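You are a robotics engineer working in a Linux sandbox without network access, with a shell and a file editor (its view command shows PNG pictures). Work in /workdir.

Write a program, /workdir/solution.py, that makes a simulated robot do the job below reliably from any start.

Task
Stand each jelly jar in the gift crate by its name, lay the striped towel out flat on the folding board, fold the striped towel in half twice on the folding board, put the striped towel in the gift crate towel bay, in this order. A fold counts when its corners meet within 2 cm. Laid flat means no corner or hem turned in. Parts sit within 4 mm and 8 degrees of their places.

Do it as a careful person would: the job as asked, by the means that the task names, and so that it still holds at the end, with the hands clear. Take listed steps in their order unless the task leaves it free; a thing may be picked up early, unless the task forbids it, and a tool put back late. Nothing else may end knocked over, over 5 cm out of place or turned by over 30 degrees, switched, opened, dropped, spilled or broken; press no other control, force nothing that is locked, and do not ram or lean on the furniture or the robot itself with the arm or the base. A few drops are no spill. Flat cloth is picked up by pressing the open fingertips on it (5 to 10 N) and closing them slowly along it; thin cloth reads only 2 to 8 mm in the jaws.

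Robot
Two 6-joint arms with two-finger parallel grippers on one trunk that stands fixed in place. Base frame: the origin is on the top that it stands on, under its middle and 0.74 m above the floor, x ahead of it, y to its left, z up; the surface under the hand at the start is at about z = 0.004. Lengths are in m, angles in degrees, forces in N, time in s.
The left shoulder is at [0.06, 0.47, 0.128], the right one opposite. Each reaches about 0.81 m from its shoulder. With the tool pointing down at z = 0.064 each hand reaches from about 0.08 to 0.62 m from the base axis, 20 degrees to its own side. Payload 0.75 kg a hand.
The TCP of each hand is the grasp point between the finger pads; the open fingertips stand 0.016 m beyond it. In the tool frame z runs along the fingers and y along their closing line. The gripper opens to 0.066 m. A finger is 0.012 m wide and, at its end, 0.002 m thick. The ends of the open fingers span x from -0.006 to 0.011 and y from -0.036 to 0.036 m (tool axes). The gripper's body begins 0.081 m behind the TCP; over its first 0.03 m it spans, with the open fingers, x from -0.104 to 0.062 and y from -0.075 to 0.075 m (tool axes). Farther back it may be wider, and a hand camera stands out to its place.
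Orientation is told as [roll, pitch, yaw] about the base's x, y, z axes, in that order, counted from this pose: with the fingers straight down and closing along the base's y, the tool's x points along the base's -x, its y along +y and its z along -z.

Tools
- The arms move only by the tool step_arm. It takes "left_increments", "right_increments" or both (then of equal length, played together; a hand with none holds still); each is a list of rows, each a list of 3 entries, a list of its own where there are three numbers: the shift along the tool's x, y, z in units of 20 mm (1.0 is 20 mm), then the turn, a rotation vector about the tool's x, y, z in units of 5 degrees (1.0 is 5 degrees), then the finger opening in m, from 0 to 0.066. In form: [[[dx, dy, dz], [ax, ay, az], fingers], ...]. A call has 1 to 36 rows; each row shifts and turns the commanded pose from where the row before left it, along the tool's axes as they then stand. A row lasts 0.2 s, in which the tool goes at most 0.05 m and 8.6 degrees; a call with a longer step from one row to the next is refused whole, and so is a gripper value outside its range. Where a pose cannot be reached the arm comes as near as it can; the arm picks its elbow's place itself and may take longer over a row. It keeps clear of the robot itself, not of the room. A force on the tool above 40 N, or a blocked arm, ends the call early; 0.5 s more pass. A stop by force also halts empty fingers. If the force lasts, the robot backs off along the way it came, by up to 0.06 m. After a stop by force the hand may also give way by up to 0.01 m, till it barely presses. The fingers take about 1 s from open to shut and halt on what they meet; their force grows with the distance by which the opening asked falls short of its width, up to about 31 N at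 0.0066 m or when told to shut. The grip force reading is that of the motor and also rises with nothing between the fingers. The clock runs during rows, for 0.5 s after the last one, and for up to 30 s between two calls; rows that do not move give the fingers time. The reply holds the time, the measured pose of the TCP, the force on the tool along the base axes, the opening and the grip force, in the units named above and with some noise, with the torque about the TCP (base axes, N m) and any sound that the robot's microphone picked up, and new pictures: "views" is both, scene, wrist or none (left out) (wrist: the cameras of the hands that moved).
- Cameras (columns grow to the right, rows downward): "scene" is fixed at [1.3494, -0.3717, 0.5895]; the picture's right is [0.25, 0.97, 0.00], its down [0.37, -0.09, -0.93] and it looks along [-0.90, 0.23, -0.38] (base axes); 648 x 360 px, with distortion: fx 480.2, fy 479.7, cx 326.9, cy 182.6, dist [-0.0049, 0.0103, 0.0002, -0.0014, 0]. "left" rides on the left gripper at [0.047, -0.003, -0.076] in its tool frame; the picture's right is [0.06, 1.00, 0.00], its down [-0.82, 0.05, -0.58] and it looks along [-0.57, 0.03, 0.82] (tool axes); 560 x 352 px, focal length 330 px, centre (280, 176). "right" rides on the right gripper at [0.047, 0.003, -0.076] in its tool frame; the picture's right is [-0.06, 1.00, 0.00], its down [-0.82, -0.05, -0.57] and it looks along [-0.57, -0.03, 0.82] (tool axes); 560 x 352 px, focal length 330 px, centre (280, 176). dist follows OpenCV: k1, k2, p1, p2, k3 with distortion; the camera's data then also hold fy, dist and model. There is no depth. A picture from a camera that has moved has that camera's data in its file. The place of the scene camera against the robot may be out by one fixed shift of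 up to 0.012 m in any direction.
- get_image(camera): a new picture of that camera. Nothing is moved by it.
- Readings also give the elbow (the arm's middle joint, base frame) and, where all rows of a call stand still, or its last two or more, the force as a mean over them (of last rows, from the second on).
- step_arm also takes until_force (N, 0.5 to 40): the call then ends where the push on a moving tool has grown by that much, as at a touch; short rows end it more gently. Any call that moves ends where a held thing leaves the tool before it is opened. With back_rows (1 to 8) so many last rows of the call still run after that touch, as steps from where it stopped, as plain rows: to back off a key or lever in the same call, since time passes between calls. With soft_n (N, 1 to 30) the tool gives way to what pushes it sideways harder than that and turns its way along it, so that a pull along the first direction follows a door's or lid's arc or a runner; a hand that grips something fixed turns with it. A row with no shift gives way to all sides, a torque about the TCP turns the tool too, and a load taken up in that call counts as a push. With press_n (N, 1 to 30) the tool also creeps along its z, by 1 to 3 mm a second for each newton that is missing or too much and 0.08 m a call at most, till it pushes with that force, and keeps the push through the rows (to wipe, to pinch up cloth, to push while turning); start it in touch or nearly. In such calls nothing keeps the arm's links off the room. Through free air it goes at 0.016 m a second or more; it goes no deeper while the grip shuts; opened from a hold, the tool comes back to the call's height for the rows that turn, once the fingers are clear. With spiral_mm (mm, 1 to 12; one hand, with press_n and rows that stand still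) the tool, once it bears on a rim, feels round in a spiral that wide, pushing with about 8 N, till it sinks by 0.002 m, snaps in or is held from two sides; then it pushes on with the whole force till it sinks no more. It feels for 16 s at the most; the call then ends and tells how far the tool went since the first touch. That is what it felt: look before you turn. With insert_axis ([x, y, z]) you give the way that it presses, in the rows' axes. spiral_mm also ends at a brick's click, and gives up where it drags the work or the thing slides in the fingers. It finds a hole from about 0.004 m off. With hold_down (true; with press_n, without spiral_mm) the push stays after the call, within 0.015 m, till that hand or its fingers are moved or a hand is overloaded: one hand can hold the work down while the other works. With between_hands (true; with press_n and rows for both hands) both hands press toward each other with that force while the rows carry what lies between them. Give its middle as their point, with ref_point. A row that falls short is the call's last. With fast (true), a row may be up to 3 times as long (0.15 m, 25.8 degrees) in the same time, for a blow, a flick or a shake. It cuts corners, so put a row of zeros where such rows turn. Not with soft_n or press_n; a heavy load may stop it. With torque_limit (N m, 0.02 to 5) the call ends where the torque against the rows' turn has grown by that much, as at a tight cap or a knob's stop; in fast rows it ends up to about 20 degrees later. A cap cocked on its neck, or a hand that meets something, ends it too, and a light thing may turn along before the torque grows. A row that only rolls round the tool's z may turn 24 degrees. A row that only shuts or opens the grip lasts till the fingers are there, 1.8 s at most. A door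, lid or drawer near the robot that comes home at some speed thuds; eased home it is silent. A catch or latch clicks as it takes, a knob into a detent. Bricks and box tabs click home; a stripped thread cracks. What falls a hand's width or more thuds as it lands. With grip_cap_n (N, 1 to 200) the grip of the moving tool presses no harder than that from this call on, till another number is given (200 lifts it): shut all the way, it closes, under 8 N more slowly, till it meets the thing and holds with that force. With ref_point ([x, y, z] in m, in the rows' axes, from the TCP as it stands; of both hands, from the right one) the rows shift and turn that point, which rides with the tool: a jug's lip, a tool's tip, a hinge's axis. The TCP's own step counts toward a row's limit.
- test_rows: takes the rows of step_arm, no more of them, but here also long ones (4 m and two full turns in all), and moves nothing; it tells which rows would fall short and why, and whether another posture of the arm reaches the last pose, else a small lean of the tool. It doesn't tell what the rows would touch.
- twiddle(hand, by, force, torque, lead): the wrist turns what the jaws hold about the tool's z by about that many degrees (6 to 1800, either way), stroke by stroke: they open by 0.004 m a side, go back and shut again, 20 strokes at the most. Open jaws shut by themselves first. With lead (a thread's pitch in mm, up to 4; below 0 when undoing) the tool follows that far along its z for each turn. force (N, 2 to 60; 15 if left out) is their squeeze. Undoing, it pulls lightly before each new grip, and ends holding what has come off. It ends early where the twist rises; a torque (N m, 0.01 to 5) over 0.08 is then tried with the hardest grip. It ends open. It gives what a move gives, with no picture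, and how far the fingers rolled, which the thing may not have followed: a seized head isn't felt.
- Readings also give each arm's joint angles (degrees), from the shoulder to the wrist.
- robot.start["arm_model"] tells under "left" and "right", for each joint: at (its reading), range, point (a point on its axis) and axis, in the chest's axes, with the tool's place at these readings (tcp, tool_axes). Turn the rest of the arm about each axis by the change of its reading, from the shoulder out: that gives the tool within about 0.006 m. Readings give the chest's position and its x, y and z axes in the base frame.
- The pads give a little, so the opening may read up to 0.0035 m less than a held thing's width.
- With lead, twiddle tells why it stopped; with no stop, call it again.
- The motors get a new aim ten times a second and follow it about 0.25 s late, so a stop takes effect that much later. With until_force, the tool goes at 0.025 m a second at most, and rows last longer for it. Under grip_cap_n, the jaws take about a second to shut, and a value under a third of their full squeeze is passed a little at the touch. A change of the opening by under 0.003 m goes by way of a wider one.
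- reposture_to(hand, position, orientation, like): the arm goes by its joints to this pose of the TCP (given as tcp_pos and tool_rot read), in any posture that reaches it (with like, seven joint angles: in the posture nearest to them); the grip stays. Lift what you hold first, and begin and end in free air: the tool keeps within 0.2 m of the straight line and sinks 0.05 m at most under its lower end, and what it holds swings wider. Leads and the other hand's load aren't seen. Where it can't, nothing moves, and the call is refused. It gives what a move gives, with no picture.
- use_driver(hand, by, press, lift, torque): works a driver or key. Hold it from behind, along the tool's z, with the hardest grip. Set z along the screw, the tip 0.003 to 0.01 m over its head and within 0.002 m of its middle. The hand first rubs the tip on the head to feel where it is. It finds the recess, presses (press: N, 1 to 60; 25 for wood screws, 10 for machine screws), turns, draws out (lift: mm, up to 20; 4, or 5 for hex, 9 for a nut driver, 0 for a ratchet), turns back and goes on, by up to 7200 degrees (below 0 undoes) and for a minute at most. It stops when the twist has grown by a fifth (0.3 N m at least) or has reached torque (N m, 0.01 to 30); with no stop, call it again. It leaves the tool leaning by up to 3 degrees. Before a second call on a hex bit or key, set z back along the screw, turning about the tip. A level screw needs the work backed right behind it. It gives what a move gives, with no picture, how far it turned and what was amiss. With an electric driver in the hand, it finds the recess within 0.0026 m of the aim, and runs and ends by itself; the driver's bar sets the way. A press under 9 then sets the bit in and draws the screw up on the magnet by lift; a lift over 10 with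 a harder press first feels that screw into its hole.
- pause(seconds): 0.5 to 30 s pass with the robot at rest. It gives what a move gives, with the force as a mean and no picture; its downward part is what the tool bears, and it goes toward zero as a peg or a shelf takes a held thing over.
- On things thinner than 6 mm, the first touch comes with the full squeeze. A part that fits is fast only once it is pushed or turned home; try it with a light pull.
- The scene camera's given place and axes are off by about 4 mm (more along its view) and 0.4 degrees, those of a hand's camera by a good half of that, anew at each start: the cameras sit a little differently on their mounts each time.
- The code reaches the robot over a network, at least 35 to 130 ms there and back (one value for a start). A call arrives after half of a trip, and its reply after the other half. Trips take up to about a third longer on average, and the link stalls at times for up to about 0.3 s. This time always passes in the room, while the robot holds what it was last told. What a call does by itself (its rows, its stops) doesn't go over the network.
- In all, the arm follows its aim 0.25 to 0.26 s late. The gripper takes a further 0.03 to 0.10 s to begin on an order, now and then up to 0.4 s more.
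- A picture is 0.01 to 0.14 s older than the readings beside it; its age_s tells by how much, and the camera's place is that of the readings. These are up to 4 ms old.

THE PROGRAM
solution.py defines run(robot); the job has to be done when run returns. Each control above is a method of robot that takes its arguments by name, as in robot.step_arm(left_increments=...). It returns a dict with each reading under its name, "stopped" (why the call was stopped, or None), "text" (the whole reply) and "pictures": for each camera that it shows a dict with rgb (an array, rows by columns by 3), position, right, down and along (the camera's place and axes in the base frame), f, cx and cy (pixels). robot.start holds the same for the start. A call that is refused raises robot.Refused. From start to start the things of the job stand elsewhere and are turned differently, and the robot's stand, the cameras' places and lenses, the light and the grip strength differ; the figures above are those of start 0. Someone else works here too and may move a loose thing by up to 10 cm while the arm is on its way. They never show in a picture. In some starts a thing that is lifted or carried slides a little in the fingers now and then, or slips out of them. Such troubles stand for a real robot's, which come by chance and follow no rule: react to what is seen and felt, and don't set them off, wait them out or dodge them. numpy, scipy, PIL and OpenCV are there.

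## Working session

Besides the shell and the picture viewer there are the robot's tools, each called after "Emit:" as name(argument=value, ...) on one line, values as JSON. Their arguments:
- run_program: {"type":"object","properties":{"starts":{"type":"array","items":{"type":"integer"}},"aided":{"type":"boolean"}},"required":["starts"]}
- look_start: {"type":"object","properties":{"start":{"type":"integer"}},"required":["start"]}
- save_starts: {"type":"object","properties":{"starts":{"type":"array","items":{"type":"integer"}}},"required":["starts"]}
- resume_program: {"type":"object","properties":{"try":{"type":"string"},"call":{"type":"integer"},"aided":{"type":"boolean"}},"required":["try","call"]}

Start 0 reads:
time: 0.0
left_tcp_pos: [0.3498, 0.2284, 0.2375]
left_tool_rot: [0.8, 1.0, -0.2]
left_ft_force: [-0.6, -0.7, -0.2]
left_torque: [-0.04, -0.01, 0.0]
left_grip_width: 0.066
left_gripper_force: 0.0
left_joint angles: [39.8, 4.4, 0.0, 82.8, 0.0, 94.1, 39.5]
left_elbow: [0.1229, 0.4171, 0.423]
right_tcp_pos: [0.3387, -0.0972, 0.215]
right_tool_rot: [-1.0, 0.7, 0.3]
right_ft_force: [0.2, -0.3, 0.0]
right_torque: [-0.04, 0.03, -0.02]
right_grip_width: 0.066
right_gripper_force: 0.1
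right_joint angles: [53.2, 22.8, 0.0, 60.8, 0.0, 97.6, 52.9]
right_elbow: [0.1632, -0.3332, 0.3811]
chest position: [0.0001, -0.0, 0.1281]
chest axes: [[1.0, 0.0004, 0.0], [-0.0004, 1.0, 0.0], [0.0, 0.0, 1.0]]
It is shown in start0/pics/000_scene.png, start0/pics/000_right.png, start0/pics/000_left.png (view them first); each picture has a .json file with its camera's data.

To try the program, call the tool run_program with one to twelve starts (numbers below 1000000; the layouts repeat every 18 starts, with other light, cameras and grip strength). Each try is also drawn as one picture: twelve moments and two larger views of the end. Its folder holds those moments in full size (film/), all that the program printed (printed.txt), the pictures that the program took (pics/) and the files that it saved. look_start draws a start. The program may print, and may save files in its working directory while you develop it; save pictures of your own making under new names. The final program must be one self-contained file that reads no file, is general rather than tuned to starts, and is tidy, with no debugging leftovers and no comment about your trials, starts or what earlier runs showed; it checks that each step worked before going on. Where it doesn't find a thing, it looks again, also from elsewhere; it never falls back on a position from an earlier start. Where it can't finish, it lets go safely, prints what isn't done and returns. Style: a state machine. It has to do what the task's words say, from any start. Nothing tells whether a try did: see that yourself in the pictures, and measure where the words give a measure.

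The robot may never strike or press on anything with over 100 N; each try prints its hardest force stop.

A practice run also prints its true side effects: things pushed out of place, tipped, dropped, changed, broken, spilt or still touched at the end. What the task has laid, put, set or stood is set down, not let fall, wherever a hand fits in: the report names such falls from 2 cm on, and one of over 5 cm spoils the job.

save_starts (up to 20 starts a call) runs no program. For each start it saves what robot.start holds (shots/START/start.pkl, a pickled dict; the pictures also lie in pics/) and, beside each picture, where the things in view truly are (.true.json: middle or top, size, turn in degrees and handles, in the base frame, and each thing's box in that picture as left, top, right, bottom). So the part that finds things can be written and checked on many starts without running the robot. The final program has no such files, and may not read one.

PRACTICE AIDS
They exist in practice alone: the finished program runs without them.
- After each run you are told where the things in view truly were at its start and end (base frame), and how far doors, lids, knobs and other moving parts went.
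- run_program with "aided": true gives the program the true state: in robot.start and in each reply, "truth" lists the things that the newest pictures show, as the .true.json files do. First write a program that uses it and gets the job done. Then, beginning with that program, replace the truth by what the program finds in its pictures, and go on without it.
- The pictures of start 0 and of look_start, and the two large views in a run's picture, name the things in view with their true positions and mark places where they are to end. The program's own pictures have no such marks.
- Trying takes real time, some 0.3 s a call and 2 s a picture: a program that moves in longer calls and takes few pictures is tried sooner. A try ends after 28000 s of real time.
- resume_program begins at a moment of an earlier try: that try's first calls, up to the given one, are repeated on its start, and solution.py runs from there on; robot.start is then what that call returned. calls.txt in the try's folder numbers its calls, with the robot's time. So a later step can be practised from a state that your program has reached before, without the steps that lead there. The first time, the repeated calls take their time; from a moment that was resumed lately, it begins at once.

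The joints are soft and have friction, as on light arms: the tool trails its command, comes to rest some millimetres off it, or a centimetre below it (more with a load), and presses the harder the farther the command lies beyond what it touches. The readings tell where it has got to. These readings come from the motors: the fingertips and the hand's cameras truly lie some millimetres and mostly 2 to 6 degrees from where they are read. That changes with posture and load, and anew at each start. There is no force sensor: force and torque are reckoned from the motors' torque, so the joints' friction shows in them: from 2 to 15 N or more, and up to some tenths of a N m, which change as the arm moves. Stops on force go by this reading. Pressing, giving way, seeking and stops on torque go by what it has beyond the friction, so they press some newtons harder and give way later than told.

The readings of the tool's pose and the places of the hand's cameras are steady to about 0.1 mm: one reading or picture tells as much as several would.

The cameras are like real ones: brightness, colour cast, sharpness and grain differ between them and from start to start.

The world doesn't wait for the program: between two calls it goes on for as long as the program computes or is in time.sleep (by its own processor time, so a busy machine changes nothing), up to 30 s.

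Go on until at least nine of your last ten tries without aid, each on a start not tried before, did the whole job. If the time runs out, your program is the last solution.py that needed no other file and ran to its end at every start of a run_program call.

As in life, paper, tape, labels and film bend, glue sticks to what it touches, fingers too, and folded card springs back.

```bash
cd /workdir; ls -laR . | head -50; cat start0/pics/*.json; nproc; python3 -c "import numpy, scipy, cv2, PIL; print(numpy.__version__, scipy.__version__, cv2.__version__, PIL.__version__)"
```

```text
.:
total 16
drwxr-xr-x  4 agent agent 4096 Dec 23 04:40 .
drwxr-xr-x 22 root  root  4096 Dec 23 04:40 ..
drwxr-xr-x  2 agent agent 4096 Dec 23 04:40 pics
drwxr-xr-x  3 agent agent 4096 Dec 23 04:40 start0

./pics:
total 8
drwxr-xr-x 2 agent agent 4096 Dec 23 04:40 .
drwxr-xr-x 4 agent agent 4096 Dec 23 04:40 ..

./start0:
total 12
drwxr-xr-x 3 agent agent 4096 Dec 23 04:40 .
drwxr-xr-x 4 agent agent 4096 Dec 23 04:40 ..
drwxr-xr-x 2 agent agent 4096 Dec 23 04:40 pics

./start0/pics:
total 816
drwxr-xr-x 2 agent agent   4096 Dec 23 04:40 .
drwxr-xr-x 3 agent agent   4096 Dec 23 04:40 ..
-rw-r--r-- 1 agent agent    197 Jan  1  1970 000_left.json
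-rw-r--r-- 1 agent agent 245110 Jan  1  1970 000_left.png
-rw-r--r-- 1 agent agent    200 Jan  1  1970 000_right.json
-rw-r--r-- 1 agent agent 237958 Jan  1  1970 000_right.png
-rw-r--r-- 1 agent agent    277 Jan  1  1970 000_scene.json
-rw-r--r-- 1 agent agent 326271 Jan  1  1970 000_scene.png
{"position": [0.3046, 0.2233, 0.313], "right": [-0.0551, 0.9984, 0.0136], "down": [0.8249, 0.0378, 0.5641], "along": [0.5627, 0.0423, -0.8256], "f": 329.5, "cx": 280.0, "cy": 176.0, "age_s": 0.098}{"position": [0.2917, -0.0929, 0.2921], "right": [0.0557, 0.9982, -0.0186], "down": [0.8225, -0.0353, 0.5676], "along": [0.566, -0.0469, -0.8231], "f": 329.5, "cx": 280.0, "cy": 176.0, "age_s": 0.091}{"position": [1.3494, -0.3717, 0.5895], "right": [0.2504, 0.9681, 0.0], "down": [0.3662, -0.0947, -0.9257], "along": [-0.8962, 0.2318, -0.3782], "f": 480.2, "cx": 326.9, "cy": 182.6, "fy": 479.7, "dist": [-0.0049, 0.0103, 0.0002, -0.0014, 0], "model": "radial", "age_s": 0.106}2
2.3.5 1.16.1 4.12.0 12.3.0
```

View /workdir/start0/pics/000_scene.png

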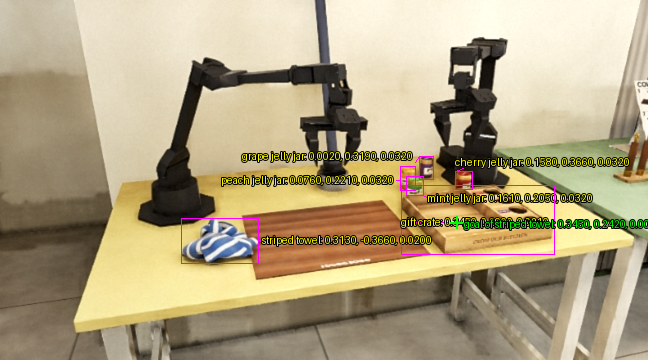

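View /workdir/start0/pics/000_right.png

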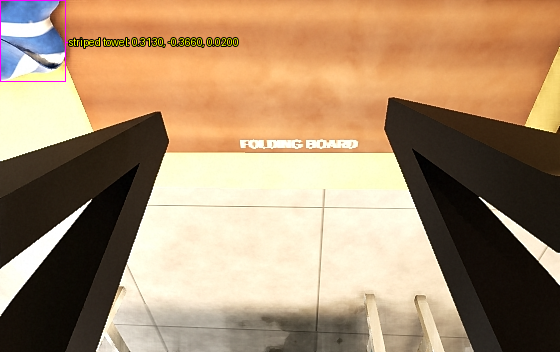

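View /workdir/start0/pics/000_left.png

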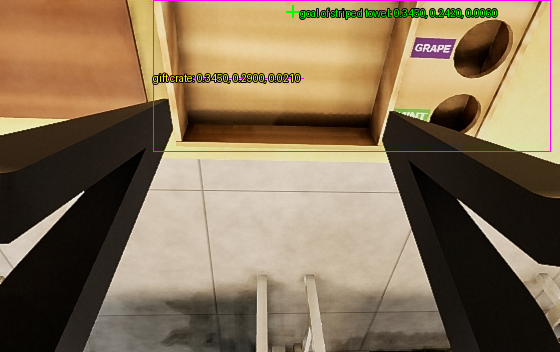

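Emit:
save_starts(starts=[0,1,2,3,4,5,6,7,8,9,10,11,12,13,14,15,16,17])

```text
shots/0: start.pkl, pics/000_scene.true.json, pics/000_right.true.json, pics/000_left.true.json
shots/1: start.pkl, pics/000_scene.true.json, pics/000_right.true.json, pics/000_left.true.json
shots/2: start.pkl, pics/000_scene.true.json, pics/000_right.true.json, pics/000_left.true.json
shots/3: start.pkl, pics/000_scene.true.json, pics/000_right.true.json, pics/000_left.true.json
shots/4: start.pkl, pics/000_scene.true.json, pics/000_right.true.json, pics/000_left.true.json
shots/5: start.pkl, pics/000_scene.true.json, pics/000_right.true.json, pics/000_left.true.json
shots/6: start.pkl, pics/000_scene.true.json, pics/000_right.true.json, pics/000_left.true.json
shots/7: start.pkl, pics/000_scene.true.json, pics/000_right.true.json, pics/000_left.true.json
shots/8: start.pkl, pics/000_scene.true.json, pics/000_right.true.json, pics/000_left.true.json
shots/9: start.pkl, pics/000_scene.true.json, pics/000_right.true.json, pics/000_left.true.json
shots/10: start.pkl, pics/000_scene.true.json, pics/000_right.true.json, pics/000_left.true.json
shots/11: start.pkl, pics/000_scene.true.json, pics/000_right.true.json, pics/000_left.true.json
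shots/12: start.pkl, pics/000_scene.true.json, pics/000_right.true.json, pics/000_left.true.json
shots/13: start.pkl, pics/000_scene.true.json, pics/000_right.true.json, pics/000_left.true.json
shots/14: start.pkl, pics/000_scene.true.json, pics/000_right.true.json, pics/000_left.true.json
shots/15: start.pkl, pics/000_scene.true.json, pics/000_right.true.json, pics/000_left.true.json
shots/16: start.pkl, pics/000_scene.true.json, pics/000_right.true.json, pics/000_left.true.json
shots/17: start.pkl, pics/000_scene.true.json, pics/000_right.true.json, pics/000_left.true.json
```

Emit:
look_start(start=1)

```text
time: 0.0
left_tcp_pos: [0.3686, 0.1967, 0.2162]
left_tool_rot: [0.8, 0.9, -0.1]
left_ft_force: [0.4, 0.1, -0.4]
left_torque: [0.03, -0.04, 0.02]
left_grip_width: 0.0661
left_gripper_force: 0.0
left_joint angles: [41.5, 11.2, 0.0, 77.8, 0.1, 92.2, 41.3]
left_elbow: [0.147, 0.3929, 0.411]
right_tcp_pos: [0.3313, -0.1224, 0.2442]
right_tool_rot: [-1.0, 0.7, 0.4]
right_ft_force: [0.9, 0.8, -0.1]
right_torque: [0.0, 0.05, 0.0]
right_grip_width: 0.0661
right_gripper_force: 0.1
right_joint angles: [52.0, 18.0, 0.0, 62.7, 0.0, 100.6, 51.6]
right_elbow: [0.1519, -0.3518, 0.3949]
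chest position: [0.0, 0.0, 0.1279]
chest axes: [[1.0, 0.0004, 0.0], [-0.0004, 1.0, 0.0], [0.0, 0.0, 1.0]]
pictures: runs/002_start1/pics/000_scene.png, runs/002_start1/pics/000_right.png, runs/002_start1/pics/000_left.png
```

```bash
cd /workdir; cat shots/0/pics/*.true.json; echo; python3 -c "
import pickle
d=pickle.load(open('shots/0/start.pkl','rb'))
for k,v in d.items():
    if k=='pictures':
        for c,p in v.items(): print(c,{a:(b.shape if hasattr(b,'shape') else b) for a,b in p.items()})
    else: print(k,repr(v))
"; ls shots/0/pics
```

```text
{"time_s": 0.0, "things": [{"name": "cherry jelly jar", "centre": [0.158, 0.366, 0.032], "size": [0.044, 0.044, 0.064], "yaw": 126.0, "tilt": 0, "foot_top_z": [0.0, 0.064]}, {"name": "peach jelly jar", "centre": [0.076, 0.221, 0.032], "size": [0.044, 0.044, 0.064], "yaw": 45.0, "tilt": 0, "foot_top_z": [0.0, 0.064]}, {"name": "grape jelly jar", "centre": [0.002, 0.319, 0.032], "size": [0.044, 0.044, 0.064], "yaw": 115.0, "tilt": 0, "foot_top_z": [0.0, 0.064]}, {"name": "mint jelly jar", "centre": [0.161, 0.205, 0.032], "size": [0.044, 0.044, 0.064], "yaw": 68.0, "tilt": 0, "foot_top_z": [0.0, 0.064]}, {"name": "striped towel", "centre": [0.313, -0.366, 0.02], "corners": [[0.209, -0.391, 0.017], [0.334, -0.453, 0.016], [0.384, -0.316, 0.011], [0.318, -0.275, 0.009]], "top_z": 0.052, "own_corners": [[0.209, -0.391, 0.017], [0.257, -0.363, 0.001], [0.318, -0.275, 0.009], [0.277, -0.421, 0.001]], "lies_open": 0.23}, {"name": "folding board", "top": [0.31, -0.095, 0.004], "size": [0.406, 0.316], "yaw": 90.0}, {"name": "gift crate towel bay", "top": [0.345, 0.242, 0.006], "size": [0.188, 0.248], "yaw": 90.0}, {"name": "gift crate", "centre": [0.345, 0.29, 0.021], "size": [0.296, 0.26, 0.042], "yaw": 90.0, "tilt": 0, "foot_top_z":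 [0.0, 0.042], "box": [153, 0, 550, 151]}]}{"time_s": 0.0, "things": [{"name": "cherry jelly jar", "centre": [0.158, 0.366, 0.032], "size": [0.044, 0.044, 0.064], "yaw": 126.0, "tilt": 0, "foot_top_z": [0.0, 0.064]}, {"name": "peach jelly jar", "centre": [0.076, 0.221, 0.032], "size": [0.044, 0.044, 0.064], "yaw": 45.0, "tilt": 0, "foot_top_z": [0.0, 0.064]}, {"name": "grape jelly jar", "centre": [0.002, 0.319, 0.032], "size": [0.044, 0.044, 0.064], "yaw": 115.0, "tilt": 0, "foot_top_z": [0.0, 0.064]}, {"name": "mint jelly jar", "centre": [0.161, 0.205, 0.032], "size": [0.044, 0.044, 0.064], "yaw": 68.0, "tilt": 0, "foot_top_z": [0.0, 0.064]}, {"name": "striped towel", "centre": [0.313, -0.366, 0.02], "corners": [[0.209, -0.391, 0.017], [0.334, -0.453, 0.016], [0.384, -0.316, 0.011], [0.318, -0.275, 0.009]], "top_z": 0.052, "own_corners": [[0.209, -0.391, 0.017], [0.257, -0.363, 0.001], [0.318, -0.275, 0.009], [0.277, -0.421, 0.001]], "lies_open": 0.23, "box": [0, 0, 65, 81]}, {"name": "folding board", "top": [0.31, -0.095, 0.004], "size": [0.406, 0.316], "yaw": 90.0}, {"name": "gift crate towel bay", "top": [0.345, 0.242, 0.006], "size": [0.188, 0.248], "yaw": 90.0}, {"name": "gift crate", "centre": [0.345, 0.29, 0.021], "size": [0.296, 0.26, 0.042], "yaw": 90.0, "tilt": 0, "foot_top_z": [0.0, 0.042]}]}{"time_s": 0.0, "things": [{"name": "cherry jelly jar", "centre": [0.158, 0.366, 0.032], "size": [0.044, 0.044, 0.064], "yaw": 126.0, "tilt": 0, "foot_top_z": [0.0, 0.064], "box": [455, 171, 472, 189]}, {"name": "peach jelly jar", "centre": [0.076, 0.221, 0.032], "size": [0.044, 0.044, 0.064], "yaw": 45.0, "tilt": 0, "foot_top_z": [0.0, 0.064], "box": [400, 166, 415, 190]}, {"name": "grape jelly jar", "centre": [0.002, 0.319, 0.032], "size": [0.044, 0.044, 0.064], "yaw":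 115.0, "tilt": 0, "foot_top_z": [0.0, 0.064], "box": [419, 156, 433, 179]}, {"name": "mint jelly jar", "centre": [0.161, 0.205, 0.032], "size": [0.044, 0.044, 0.064], "yaw": 68.0, "tilt": 0, "foot_top_z": [0.0, 0.064], "box": [406, 176, 423, 195]}, {"name": "striped towel", "centre": [0.313, -0.366, 0.02], "corners": [[0.209, -0.391, 0.017], [0.334, -0.453, 0.016], [0.384, -0.316, 0.011], [0.318, -0.275, 0.009]], "top_z": 0.052, "own_corners": [[0.209, -0.391, 0.017], [0.257, -0.363, 0.001], [0.318, -0.275, 0.009], [0.277, -0.421, 0.001]], "lies_open": 0.23, "box": [181, 218, 258, 263]}, {"name": "folding board", "top": [0.31, -0.095, 0.004], "size": [0.406, 0.316], "yaw": 90.0}, {"name": "gift crate towel bay", "top": [0.345, 0.242, 0.006], "size": [0.188, 0.248], "yaw": 90.0}, {"name": "gift crate", "centre": [0.345, 0.29, 0.021], "size": [0.296, 0.26, 0.042], "yaw": 90.0, "tilt": 0, "foot_top_z": [0.0, 0.042], "box": [401, 185, 554, 254]}]}
stopped None
text 'time: 0.0\nleft_tcp_pos: [0.3498, 0.2284, 0.2375]\nleft_tool_rot: [0.8, 1.0, -0.2]\nleft_ft_force: [-0.6, -0.7, -0.2]\nleft_torque: [-0.04, -0.01, 0.0]\nleft_grip_width: 0.066\nleft_gripper_force: 0.0\nleft_joint angles: [39.8, 4.4, 0.0, 82.8, 0.0, 94.1, 39.5]\nleft_elbow: [0.1229, 0.4171, 0.423]\nright_tcp_pos: [0.3387, -0.0972, 0.215]\nright_tool_rot: [-1.0, 0.7, 0.3]\nright_ft_force: [0.2, -0.3, 0.0]\nright_torque: [-0.04, 0.03, -0.02]\nright_grip_width: 0.066\nright_gripper_force: 0.1\nright_joint angles: [53.2, 22.8, 0.0, 60.8, 0.0, 97.6, 52.9]\nright_elbow: [0.1632, -0.3332, 0.3811]\nchest position: [0.0001, -0.0, 0.1281]\nchest axes: [[1.0, 0.0004, 0.0], [-0.0004, 1.0, 0.0], [0.0, 0.0, 1.0]]'
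time 0.0
left_tcp_pos [0.3498, 0.2284, 0.2375]
left_tool_rot [0.8, 1.0, -0.2]
left_ft_force [-0.6, -0.7, -0.2]
left_torque [-0.04, -0.01, 0.0]
left_grip_width 0.066
left_gripper_force 0.0
left_joint angles [39.8, 4.4, 0.0, 82.8, 0.0, 94.1, 39.5]
left_elbow [0.1229, 0.4171, 0.423]
right_tcp_pos [0.3387, -0.0972, 0.215]
right_tool_rot [-1.0, 0.7, 0.3]
right_ft_force [0.2, -0.3, 0.0]
right_torque [-0.04, 0.03, -0.02]
right_grip_width 0.066
right_gripper_force 0.1
right_joint angles [53.2, 22.8, 0.0, 60.8, 0.0, 97.6, 52.9]
right_elbow [0.1632, -0.3332, 0.3811]
chest position [0.0001, -0.0, 0.1281]
chest axes [[1.0, 0.0004, 0.0], [-0.0004, 1.0, 0.0], [0.0, 0.0, 1.0]]
scene {'position': (3,), 'right': (3,), 'down': (3,), 'along': (3,), 'f': 480.2, 'cx': 326.9, 'cy': 182.6, 'fy': 479.7, 'dist': (5,), 'model': 'radial', 'age_s': 0.106, 'rgb': (360, 648, 3)}
right {'position': (3,), 'right': (3,), 'down': (3,), 'along': (3,), 'f': 329.5, 'cx': 280.0, 'cy': 176.0, 'age_s': 0.091, 'rgb': (352, 560, 3)}
left {'position': (3,), 'right': (3,), 'down': (3,), 'along': (3,), 'f': 329.5, 'cx': 280.0, 'cy': 176.0, 'age_s': 0.098, 'rgb': (352, 560, 3)}
arm_model {'left': {'at': [39.83, 4.4, 0.0, 82.83, 0.01, 94.06, 39.53], 'range': [[-175.0, 175.0], [-104.0, 70.0], [0.0, 0.0], [2.0, 178.0], [-175.0, 175.0], [-105.0, 126.0], [-175.0, 175.0]], 'point': [[0.06, 0.47, -0.048], [0.06, 0.47, 0.0], [0.06, 0.47, 0.0], [0.1233, 0.4172, 0.2946], [0.2767, 0.2893, 0.3043], [0.3534, 0.2253, 0.3091], [0.3516, 0.2268, 0.2044]], 'axis': [[0.0, 0.0, -1.0], [0.6405, 0.7679, 0.0], [0.0, 0.0, 0.0], [0.6405, 0.7679, 0.0], [-0.767, 0.6398, -0.0484], [0.6405, 0.7679, -0.0002], [0.0174, -0.0142, 0.9997]], 'slides': [False, False, False, False, False, False, False], 'tcp': [0.35, 0.2281, 0.1094], 'tool_axes': [[-0.9999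, 0.0044, 0.0166], [0.0046, 0.9999, 0.0142], [-0.0166, 0.0142, -0.9998]]}, 'right': {'at': [53.2, 22.84, 0.0, 60.78, 0.03, 97.59, 52.9], 'range': [[-175.0, 175.0], [-104.0, 70.0], [0.0, 0.0], [2.0, 178.0], [-175.0, 175.0], [-105.0, 126.0], [-175.0, 175.0]], 'point': [[0.06, -0.47, -0.048], [0.06, -0.47, 0.0], [0.06, -0.47, 0.0], [0.1626, -0.3328, 0.2534], [0.2817, -0.1737, 0.2756], [0.3412, -0.0941, 0.2867], [0.3399, -0.0958, 0.182]], 'axis': [[0.0, 0.0, 1.0], [-0.8007, 0.5991, 0.0], [0.0, 0.0, 0.0], [-0.8007, 0.5991, 0.0], [0.5953, 0.7958, 0.1111], [-0.8007, 0.599, 0.0005], [-0.013, -0.0167, -0.9998]], 'slides': [False, False, False, False, False, False, False], 'tcp': [0.3387, -0.0974, 0.087], 'tool_axes': [[-0.9999, -0.0043, 0.0123], [-0.0045, 0.9999, -0.0166], [-0.0122, -0.0167, -0.9998]]}}
000_left.json
000_left.png
000_left.true.json
000_right.json
000_right.png
000_right.true.json
000_scene.json
000_scene.png
000_scene.true.json
```

```bash
cd /workdir; mkdir -p tmp; python3 -c "
import cv2, numpy as np
for g in range(3):
    ims=[cv2.imread(f'shots/{i}/pics/000_scene.png') for i in range(g*6,g*6+6)]
    rows=[np.hstack(ims[j*2:j*2+2]) for j in range(3)]
    cv2.imwrite(f'tmp/scenes{g}.png',np.vstack(rows))
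"
```

```text
(no output)
```

View /workdir/tmp/scenes0.png

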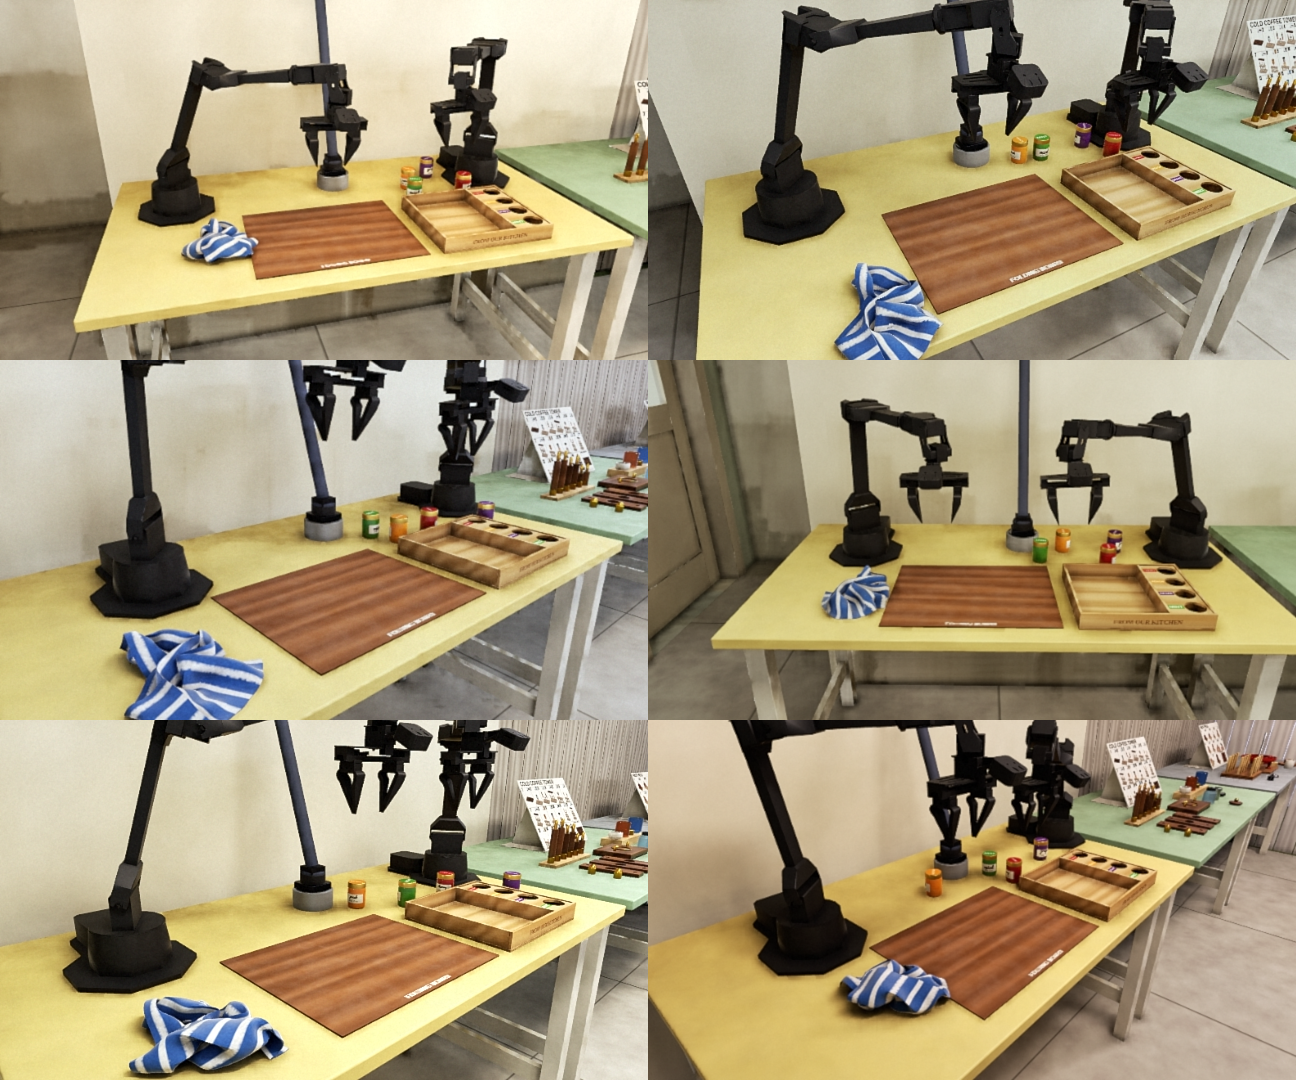

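View /workdir/tmp/scenes1.png

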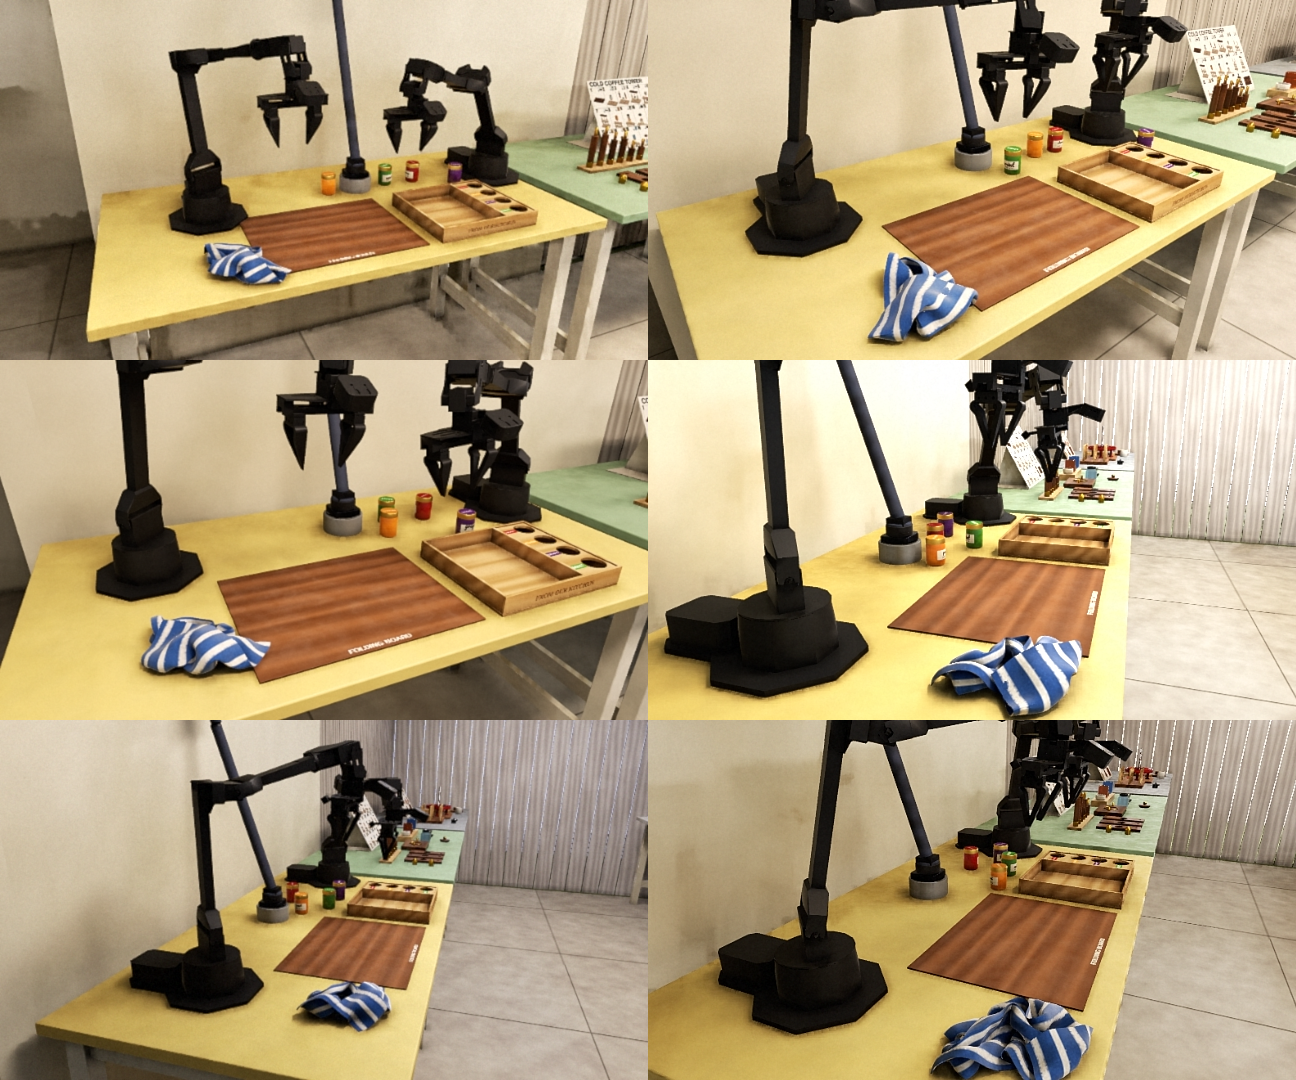

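View /workdir/tmp/scenes2.png

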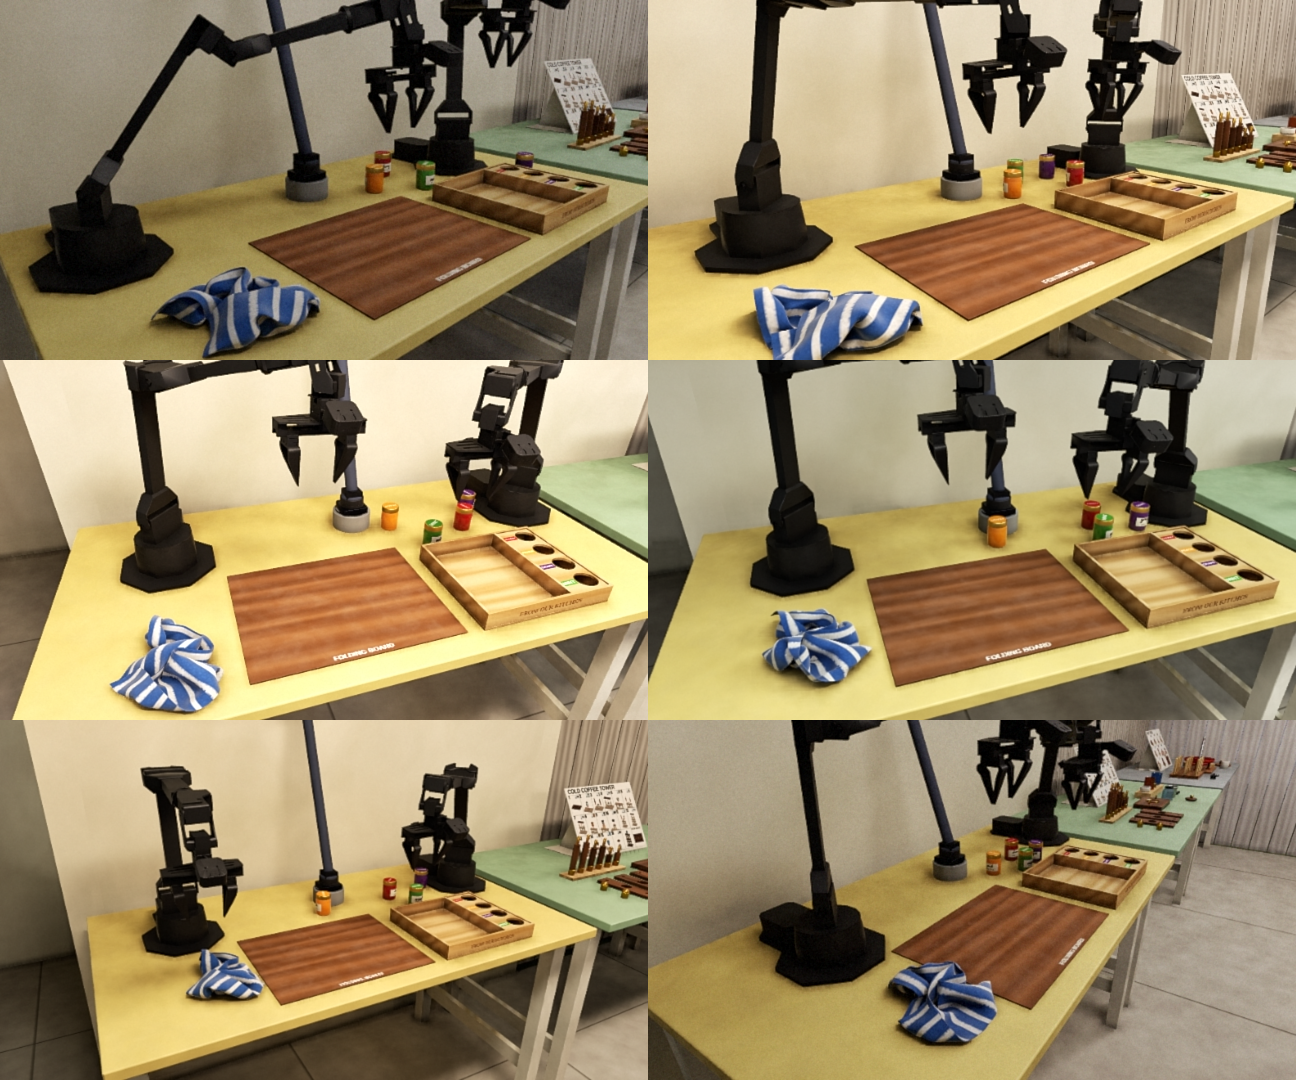

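```bash
cd /workdir; python3 -c "
import json,pickle
for i in range(18):
    t=json.load(open(f'shots/{i}/pics/000_scene.true.json'))['things']
    d=pickle.load(open(f'shots/{i}/start.pkl','rb'))
    print('---',i, d['pictures']['scene']['position'], d['pictures']['scene']['f'], d['pictures']['left']['f'], d['arm_model']['left']['point'][1], d['arm_model']['right']['point'][1], d['chest position'])
    for x in t:
        print('  ',x['name'], x.get('centre',x.get('top')), x.get('size'), x.get('yaw'), x.get('lies_open',''), x.get('top_z',''))
"
```

```text
--- 0 [ 1.3494 -0.3717  0.5895] 480.2 329.5 [0.06, 0.47, 0.0] [0.06, -0.47, 0.0] [0.0001, -0.0, 0.1281]
   cherry jelly jar [0.158, 0.366, 0.032] [0.044, 0.044, 0.064] 126.0  
   peach jelly jar [0.076, 0.221, 0.032] [0.044, 0.044, 0.064] 45.0  
   grape jelly jar [0.002, 0.319, 0.032] [0.044, 0.044, 0.064] 115.0  
   mint jelly jar [0.161, 0.205, 0.032] [0.044, 0.044, 0.064] 68.0  
   striped towel [0.313, -0.366, 0.02] None None 0.23 0.052
   folding board [0.31, -0.095, 0.004] [0.406, 0.316] 90.0  
   gift crate towel bay [0.345, 0.242, 0.006] [0.188, 0.248] 90.0  
   gift crate [0.345, 0.29, 0.021] [0.296, 0.26, 0.042] 90.0  
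--- 1 [ 0.929  -0.4736  0.5611] 427.9 329.5 [0.06, 0.47, 0.0] [0.06, -0.47, 0.0] [0.0, 0.0, 0.1279]
   cherry jelly jar [0.156, 0.361, 0.032] [0.044, 0.044, 0.064] -122.0  
   peach jelly jar [0.065, 0.113, 0.032] [0.044, 0.044, 0.064] 1.0  
   grape jelly jar [0.068, 0.33, 0.032] [0.044, 0.044, 0.064] -34.0  
   mint jelly jar [0.078, 0.176, 0.032] [0.044, 0.044, 0.064] 83.0  
   striped towel [0.429, -0.373, 0.018] None None 0.26 0.053
   folding board [0.31, -0.095, 0.004] [0.406, 0.316] 90.0  
   gift crate towel bay [0.345, 0.242, 0.006] [0.188, 0.248] 90.0  
   gift crate [0.345, 0.29, 0.021] [0.296, 0.26, 0.042] 90.0  
--- 2 [ 0.8964 -0.7586  0.3928] 480.2 329.5 [0.06, 0.47, 0.0] [0.06, -0.47, 0.0] [0.0002, 0.0001, 0.1281]
   cherry jelly jar [0.16, 0.224, 0.032] [0.044, 0.044, 0.064] 153.0  
   peach jelly jar [0.153, 0.114, 0.032] [0.044, 0.044, 0.064] -76.0  
   grape jelly jar [0.217, 0.399, 0.032] [0.044, 0.044, 0.064] -114.0  
   mint jelly jar [0.085, 0.084, 0.032] [0.044, 0.044, 0.064] 101.0  
   striped towel [0.349, -0.545, 0.017] None None 0.3 0.048
   folding board [0.31, -0.195, 0.004] [0.406, 0.316] 90.0  
   gift crate towel bay [0.345, 0.142, 0.006] [0.188, 0.248] 90.0  
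   gift crate [0.345, 0.19, 0.021] [0.296, 0.26, 0.042] 90.0  
--- 3 [ 1.3819 -0.1155  0.5867] 480.2 329.5 [0.06, 0.47, 0.0] [0.06, -0.47, 0.0] [0.0001, -0.0001, 0.1279]
   cherry jelly jar [0.149, 0.227, 0.032] [0.044, 0.044, 0.064] 176.0  
   peach jelly jar [0.031, 0.119, 0.032] [0.044, 0.044, 0.064] 179.0  
   grape jelly jar [0.039, 0.273, 0.032] [0.044, 0.044, 0.064] 152.0  
   mint jelly jar [0.108, 0.044, 0.032] [0.044, 0.044, 0.064] -102.0  
   striped towel [0.331, -0.417, 0.018] None None 0.26 0.05
   folding board [0.31, -0.145, 0.004] [0.406, 0.316] 90.0  
   gift crate towel bay [0.345, 0.192, 0.006] [0.188, 0.248] 90.0  
   gift crate [0.345, 0.24, 0.021] [0.296, 0.26, 0.042] 90.0  
--- 4 [ 0.872  -0.7403  0.3699] 480.2 329.5 [0.06, 0.47, 0.0] [0.06, -0.47, 0.0] [-0.0001, -0.0002, 0.128]
   cherry jelly jar [0.167, 0.317, 0.032] [0.044, 0.044, 0.064] 14.0  
   peach jelly jar [0.077, 0.075, 0.032] [0.044, 0.044, 0.064] 22.0  
   grape jelly jar [0.284, 0.449, 0.032] [0.044, 0.044, 0.064] -174.0  
   mint jelly jar [0.152, 0.177, 0.032] [0.044, 0.044, 0.064] -70.0  
   striped towel [0.357, -0.492, 0.019] None None 0.24 0.051
   folding board [0.31, -0.145, 0.004] [0.406, 0.316] 90.0  
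   gift crate towel bay [0.345, 0.192, 0.006] [0.188, 0.248] 90.0  
   gift crate [0.345, 0.24, 0.021] [0.296, 0.26, 0.042] 90.0  
--- 5 [ 0.802  -0.8062  0.4991] 419.2 329.5 [0.06, 0.47, 0.0] [0.06, -0.47, 0.0] [0.0001, -0.0001, 0.1281]
   cherry jelly jar [0.167, 0.081, 0.032] [0.044, 0.044, 0.064] -29.0  
   peach jelly jar [0.063, -0.129, 0.032] [0.044, 0.044, 0.064] -46.0  
   grape jelly jar [0.127, 0.276, 0.032] [0.044, 0.044, 0.064] 72.0  
   mint jelly jar [0.085, 0.074, 0.032] [0.044, 0.044, 0.064] 36.0  
   striped towel [0.307, -0.465, 0.023] None None 0.21 0.058
   folding board [0.31, -0.195, 0.004] [0.406, 0.316] 90.0  
   gift crate towel bay [0.345, 0.142, 0.006] [0.188, 0.248] 90.0  
   gift crate [0.345, 0.19, 0.021] [0.296, 0.26, 0.042] 90.0  
--- 6 [ 1.2989 -0.6059  0.5573] 480.2 329.5 [0.06, 0.47, 0.0] [0.06, -0.47, 0.0] [-0.0001, 0.0002, 0.1279]
   cherry jelly jar [0.002, 0.207, 0.032] [0.044, 0.044, 0.064] 1.0  
   peach jelly jar [0.006, -0.094, 0.032] [0.044, 0.044, 0.064] -90.0  
   grape jelly jar [0.071, 0.326, 0.032] [0.044, 0.044, 0.064] -125.0  
   mint jelly jar [-0.002, 0.106, 0.032] [0.044, 0.044, 0.064] 110.0  
   striped towel [0.358, -0.448, 0.02] None None 0.22 0.053
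   folding board [0.26, -0.195, 0.004] [0.406, 0.316] 90.0  
   gift crate towel bay [0.295, 0.142, 0.006] [0.188, 0.248] 90.0  
   gift crate [0.295, 0.19, 0.021] [0.296, 0.26, 0.042] 90.0  
--- 7 [ 0.8807 -0.6819  0.463 ] 450.2 329.5 [0.06, 0.47, 0.0] [0.06, -0.47, 0.0] [0.0, -0.0001, 0.1283]
   cherry jelly jar [0.06, 0.251, 0.032] [0.044, 0.044, 0.064] 95.0  
   peach jelly jar [0.053, 0.175, 0.032] [0.044, 0.044, 0.064] -159.0  
   grape jelly jar [0.224, 0.447, 0.032] [0.044, 0.044, 0.064] 153.0  
   mint jelly jar [0.103, 0.047, 0.032] [0.044, 0.044, 0.064] 24.0  
   striped towel [0.4, -0.412, 0.02] None None 0.22 0.054
   folding board [0.31, -0.145, 0.004] [0.406, 0.316] 90.0  
   gift crate towel bay [0.345, 0.192, 0.006] [0.188, 0.248] 90.0  
   gift crate [0.345, 0.24, 0.021] [0.296, 0.26, 0.042] 90.0  
--- 8 [ 0.9744 -0.461   0.4697] 454.7 329.5 [0.06, 0.47, 0.0] [0.06, -0.47, 0.0] [-0.0, -0.0001, 0.128]
   cherry jelly jar [0.014, 0.234, 0.032] [0.044, 0.044, 0.064] -66.0  
   peach jelly jar [0.077, 0.089, 0.032] [0.044, 0.044, 0.064] -103.0  
   grape jelly jar [0.157, 0.259, 0.032] [0.044, 0.044, 0.064] 92.0  
   mint jelly jar [-0.001, 0.126, 0.032] [0.044, 0.044, 0.064] -129.0  
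   striped towel [0.361, -0.423, 0.02] None None 0.22 0.054
   folding board [0.31, -0.145, 0.004] [0.406, 0.316] 90.0  
   gift crate towel bay [0.345, 0.192, 0.006] [0.188, 0.248] 90.0  
   gift crate [0.345, 0.24, 0.021] [0.296, 0.26, 0.042] 90.0  
--- 9 [ 0.5025 -0.9886  0.3458] 480.2 329.5 [0.06, 0.47, 0.0] [0.06, -0.47, 0.0] [-0.0, -0.0002, 0.1279]
   cherry jelly jar [0.047, 0.101, 0.032] [0.044, 0.044, 0.064] -165.0  
   peach jelly jar [0.095, -0.012, 0.032] [0.044, 0.044, 0.064] 97.0  
   grape jelly jar [0.023, 0.236, 0.032] [0.044, 0.044, 0.064] -84.0  
   mint jelly jar [0.135, 0.153, 0.032] [0.044, 0.044, 0.064] -49.0  
   striped towel [0.383, -0.441, 0.019] None None 0.23 0.053
   folding board [0.31, -0.145, 0.004] [0.406, 0.316] 90.0  
   gift crate towel bay [0.345, 0.192, 0.006] [0.188, 0.248] 90.0  
   gift crate [0.345, 0.24, 0.021] [0.296, 0.26, 0.042] 90.0  
--- 10 [ 0.5783 -1.3093  0.5116] 480.2 329.5 [0.06, 0.47, 0.0] [0.06, -0.47, 0.0] [0.0001, 0.0001, 0.1281]
   cherry jelly jar [-0.005, 0.184, 0.032] [0.044, 0.044, 0.064] 110.0  
   peach jelly jar [0.067, 0.079, 0.032] [0.044, 0.044, 0.064] -6.0  
   grape jelly jar [0.142, 0.261, 0.032] [0.044, 0.044, 0.064] -78.0  
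   mint jelly jar [0.136, 0.155, 0.032] [0.044, 0.044, 0.064] -167.0  
   striped towel [0.373, -0.465, 0.02] None None 0.25 0.057
   folding board [0.31, -0.145, 0.004] [0.406, 0.316] 90.0  
   gift crate towel bay [0.345, 0.192, 0.006] [0.188, 0.248] 90.0  
   gift crate [0.345, 0.24, 0.021] [0.296, 0.26, 0.042] 90.0  
--- 11 [ 0.5495 -0.9436  0.4293] 442.0 329.5 [0.06, 0.47, 0.0] [0.06, -0.47, 0.0] [-0.0001, 0.0, 0.128]
   cherry jelly jar [0.015, 0.235, 0.032] [0.044, 0.044, 0.064] 152.0  
   peach jelly jar [0.153, 0.11, 0.032] [0.044, 0.044, 0.064] -51.0  
   grape jelly jar [0.081, 0.314, 0.032] [0.044, 0.044, 0.064] 58.0  
   mint jelly jar [0.139, 0.228, 0.032] [0.044, 0.044, 0.064] 98.0  
   striped towel [0.398, -0.468, 0.018] None None 0.28 0.052
   folding board [0.31, -0.145, 0.004] [0.406, 0.316] 90.0  
   gift crate towel bay [0.345, 0.192, 0.006] [0.188, 0.248] 90.0  
   gift crate [0.345, 0.24, 0.021] [0.296, 0.26, 0.042] 90.0  
--- 12 [ 0.8501 -0.6395  0.3634] 478.4 329.5 [0.06, 0.47, 0.0] [0.06, -0.47, 0.0] [-0.0, 0.0, 0.1279]
   cherry jelly jar [-0.005, 0.258, 0.032] [0.044, 0.044, 0.064] 72.0  
   peach jelly jar [0.08, 0.143, 0.032] [0.044, 0.044, 0.064] -74.0  
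   grape jelly jar [0.248, 0.533, 0.032] [0.044, 0.044, 0.064] -174.0  
   mint jelly jar [0.142, 0.256, 0.032] [0.044, 0.044, 0.064] 111.0  
   striped towel [0.352, -0.379, 0.019] None None 0.24 0.056
   folding board [0.31, -0.045, 0.004] [0.406, 0.316] 90.0  
   gift crate towel bay [0.345, 0.292, 0.006] [0.188, 0.248] 90.0  
   gift crate [0.345, 0.34, 0.021] [0.296, 0.26, 0.042] 90.0  
--- 13 [ 0.8908 -0.6846  0.3231] 480.2 329.5 [0.06, 0.47, 0.0] [0.06, -0.47, 0.0] [0.0001, -0.0, 0.128]
   cherry jelly jar [0.115, 0.282, 0.032] [0.044, 0.044, 0.064] -61.0  
   peach jelly jar [0.088, 0.086, 0.032] [0.044, 0.044, 0.064] -48.0  
   grape jelly jar [0.006, 0.294, 0.032] [0.044, 0.044, 0.064] -96.0  
   mint jelly jar [0.001, 0.177, 0.032] [0.044, 0.044, 0.064] 33.0  
   striped towel [0.38, -0.492, 0.019] None None 0.25 0.052
   folding board [0.31, -0.145, 0.004] [0.406, 0.316] 90.0  
   gift crate towel bay [0.345, 0.192, 0.006] [0.188, 0.248] 90.0  
   gift crate [0.345, 0.24, 0.021] [0.296, 0.26, 0.042] 90.0  
--- 14 [ 0.9841 -0.3779  0.5754] 439.3 329.5 [0.06, 0.47, 0.0] [0.06, -0.47, 0.0] [0.0, -0.0002, 0.1281]
   cherry jelly jar [0.108, 0.275, 0.032] [0.044, 0.044, 0.064] -164.0  
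   peach jelly jar [0.047, 0.091, 0.032] [0.044, 0.044, 0.064] -88.0  
   grape jelly jar [0.035, 0.329, 0.032] [0.044, 0.044, 0.064] -169.0  
   mint jelly jar [0.166, 0.151, 0.032] [0.044, 0.044, 0.064] 122.0  
   striped towel [0.387, -0.465, 0.02] None None 0.27 0.057
   folding board [0.31, -0.145, 0.004] [0.406, 0.316] 90.0  
   gift crate towel bay [0.345, 0.192, 0.006] [0.188, 0.248] 90.0  
   gift crate [0.345, 0.24, 0.021] [0.296, 0.26, 0.042] 90.0  
--- 15 [ 1.0039 -0.4134  0.5174] 471.0 329.5 [0.06, 0.47, 0.0] [0.06, -0.47, 0.0] [-0.0002, -0.0001, 0.128]
   cherry jelly jar [0.073, 0.222, 0.032] [0.044, 0.044, 0.064] -98.0  
   peach jelly jar [0.086, -0.037, 0.032] [0.044, 0.044, 0.064] -89.0  
   grape jelly jar [0.119, 0.332, 0.032] [0.044, 0.044, 0.064] 108.0  
   mint jelly jar [0.154, 0.205, 0.032] [0.044, 0.044, 0.064] 141.0  
   striped towel [0.34, -0.46, 0.02] None None 0.24 0.063
   folding board [0.31, -0.145, 0.004] [0.406, 0.316] 90.0  
   gift crate towel bay [0.345, 0.192, 0.006] [0.188, 0.248] 90.0  
   gift crate [0.345, 0.24, 0.021] [0.296, 0.26, 0.042] 90.0  
--- 16 [ 1.269  -0.6393  0.608 ] 480.2 329.5 [0.06, 0.47, 0.0] [0.06, -0.47, 0.0] [0.0, -0.0, 0.128]
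   cherry jelly jar [0.069, 0.186, 0.032] [0.044, 0.044, 0.064] 132.0  
   peach jelly jar [0.082, -0.059, 0.032] [0.044, 0.044, 0.064] -18.0  
   grape jelly jar [0.032, 0.338, 0.032] [0.044, 0.044, 0.064] -109.0  
   mint jelly jar [0.151, 0.23, 0.032] [0.044, 0.044, 0.064] 87.0  
   striped towel [0.327, -0.432, 0.019] None None 0.22 0.052
   folding board [0.31, -0.145, 0.004] [0.406, 0.316] 90.0  
   gift crate towel bay [0.345, 0.192, 0.006] [0.188, 0.248] 90.0  
   gift crate [0.345, 0.24, 0.021] [0.296, 0.26, 0.042] 90.0  
--- 17 [ 0.6939 -0.89    0.4678] 412.5 329.5 [0.06, 0.47, 0.0] [0.06, -0.47, 0.0] [-0.0, 0.0002, 0.1279]
   cherry jelly jar [0.081, 0.219, 0.032] [0.044, 0.044, 0.064] 71.0  
   peach jelly jar [0.098, 0.082, 0.032] [0.044, 0.044, 0.064] 0.0  
   grape jelly jar [0.153, 0.246, 0.032] [0.044, 0.044, 0.064] 1.0  
   mint jelly jar [0.161, 0.162, 0.032] [0.044, 0.044, 0.064] 84.0  
   striped towel [0.325, -0.464, 0.018] None None 0.27 0.053
   folding board [0.31, -0.195, 0.004] [0.406, 0.316] 90.0  
   gift crate towel bay [0.345, 0.142, 0.006] [0.188, 0.248] 90.0  
   gift crate [0.345, 0.19, 0.021] [0.296, 0.26, 0.042] 90.0  
```

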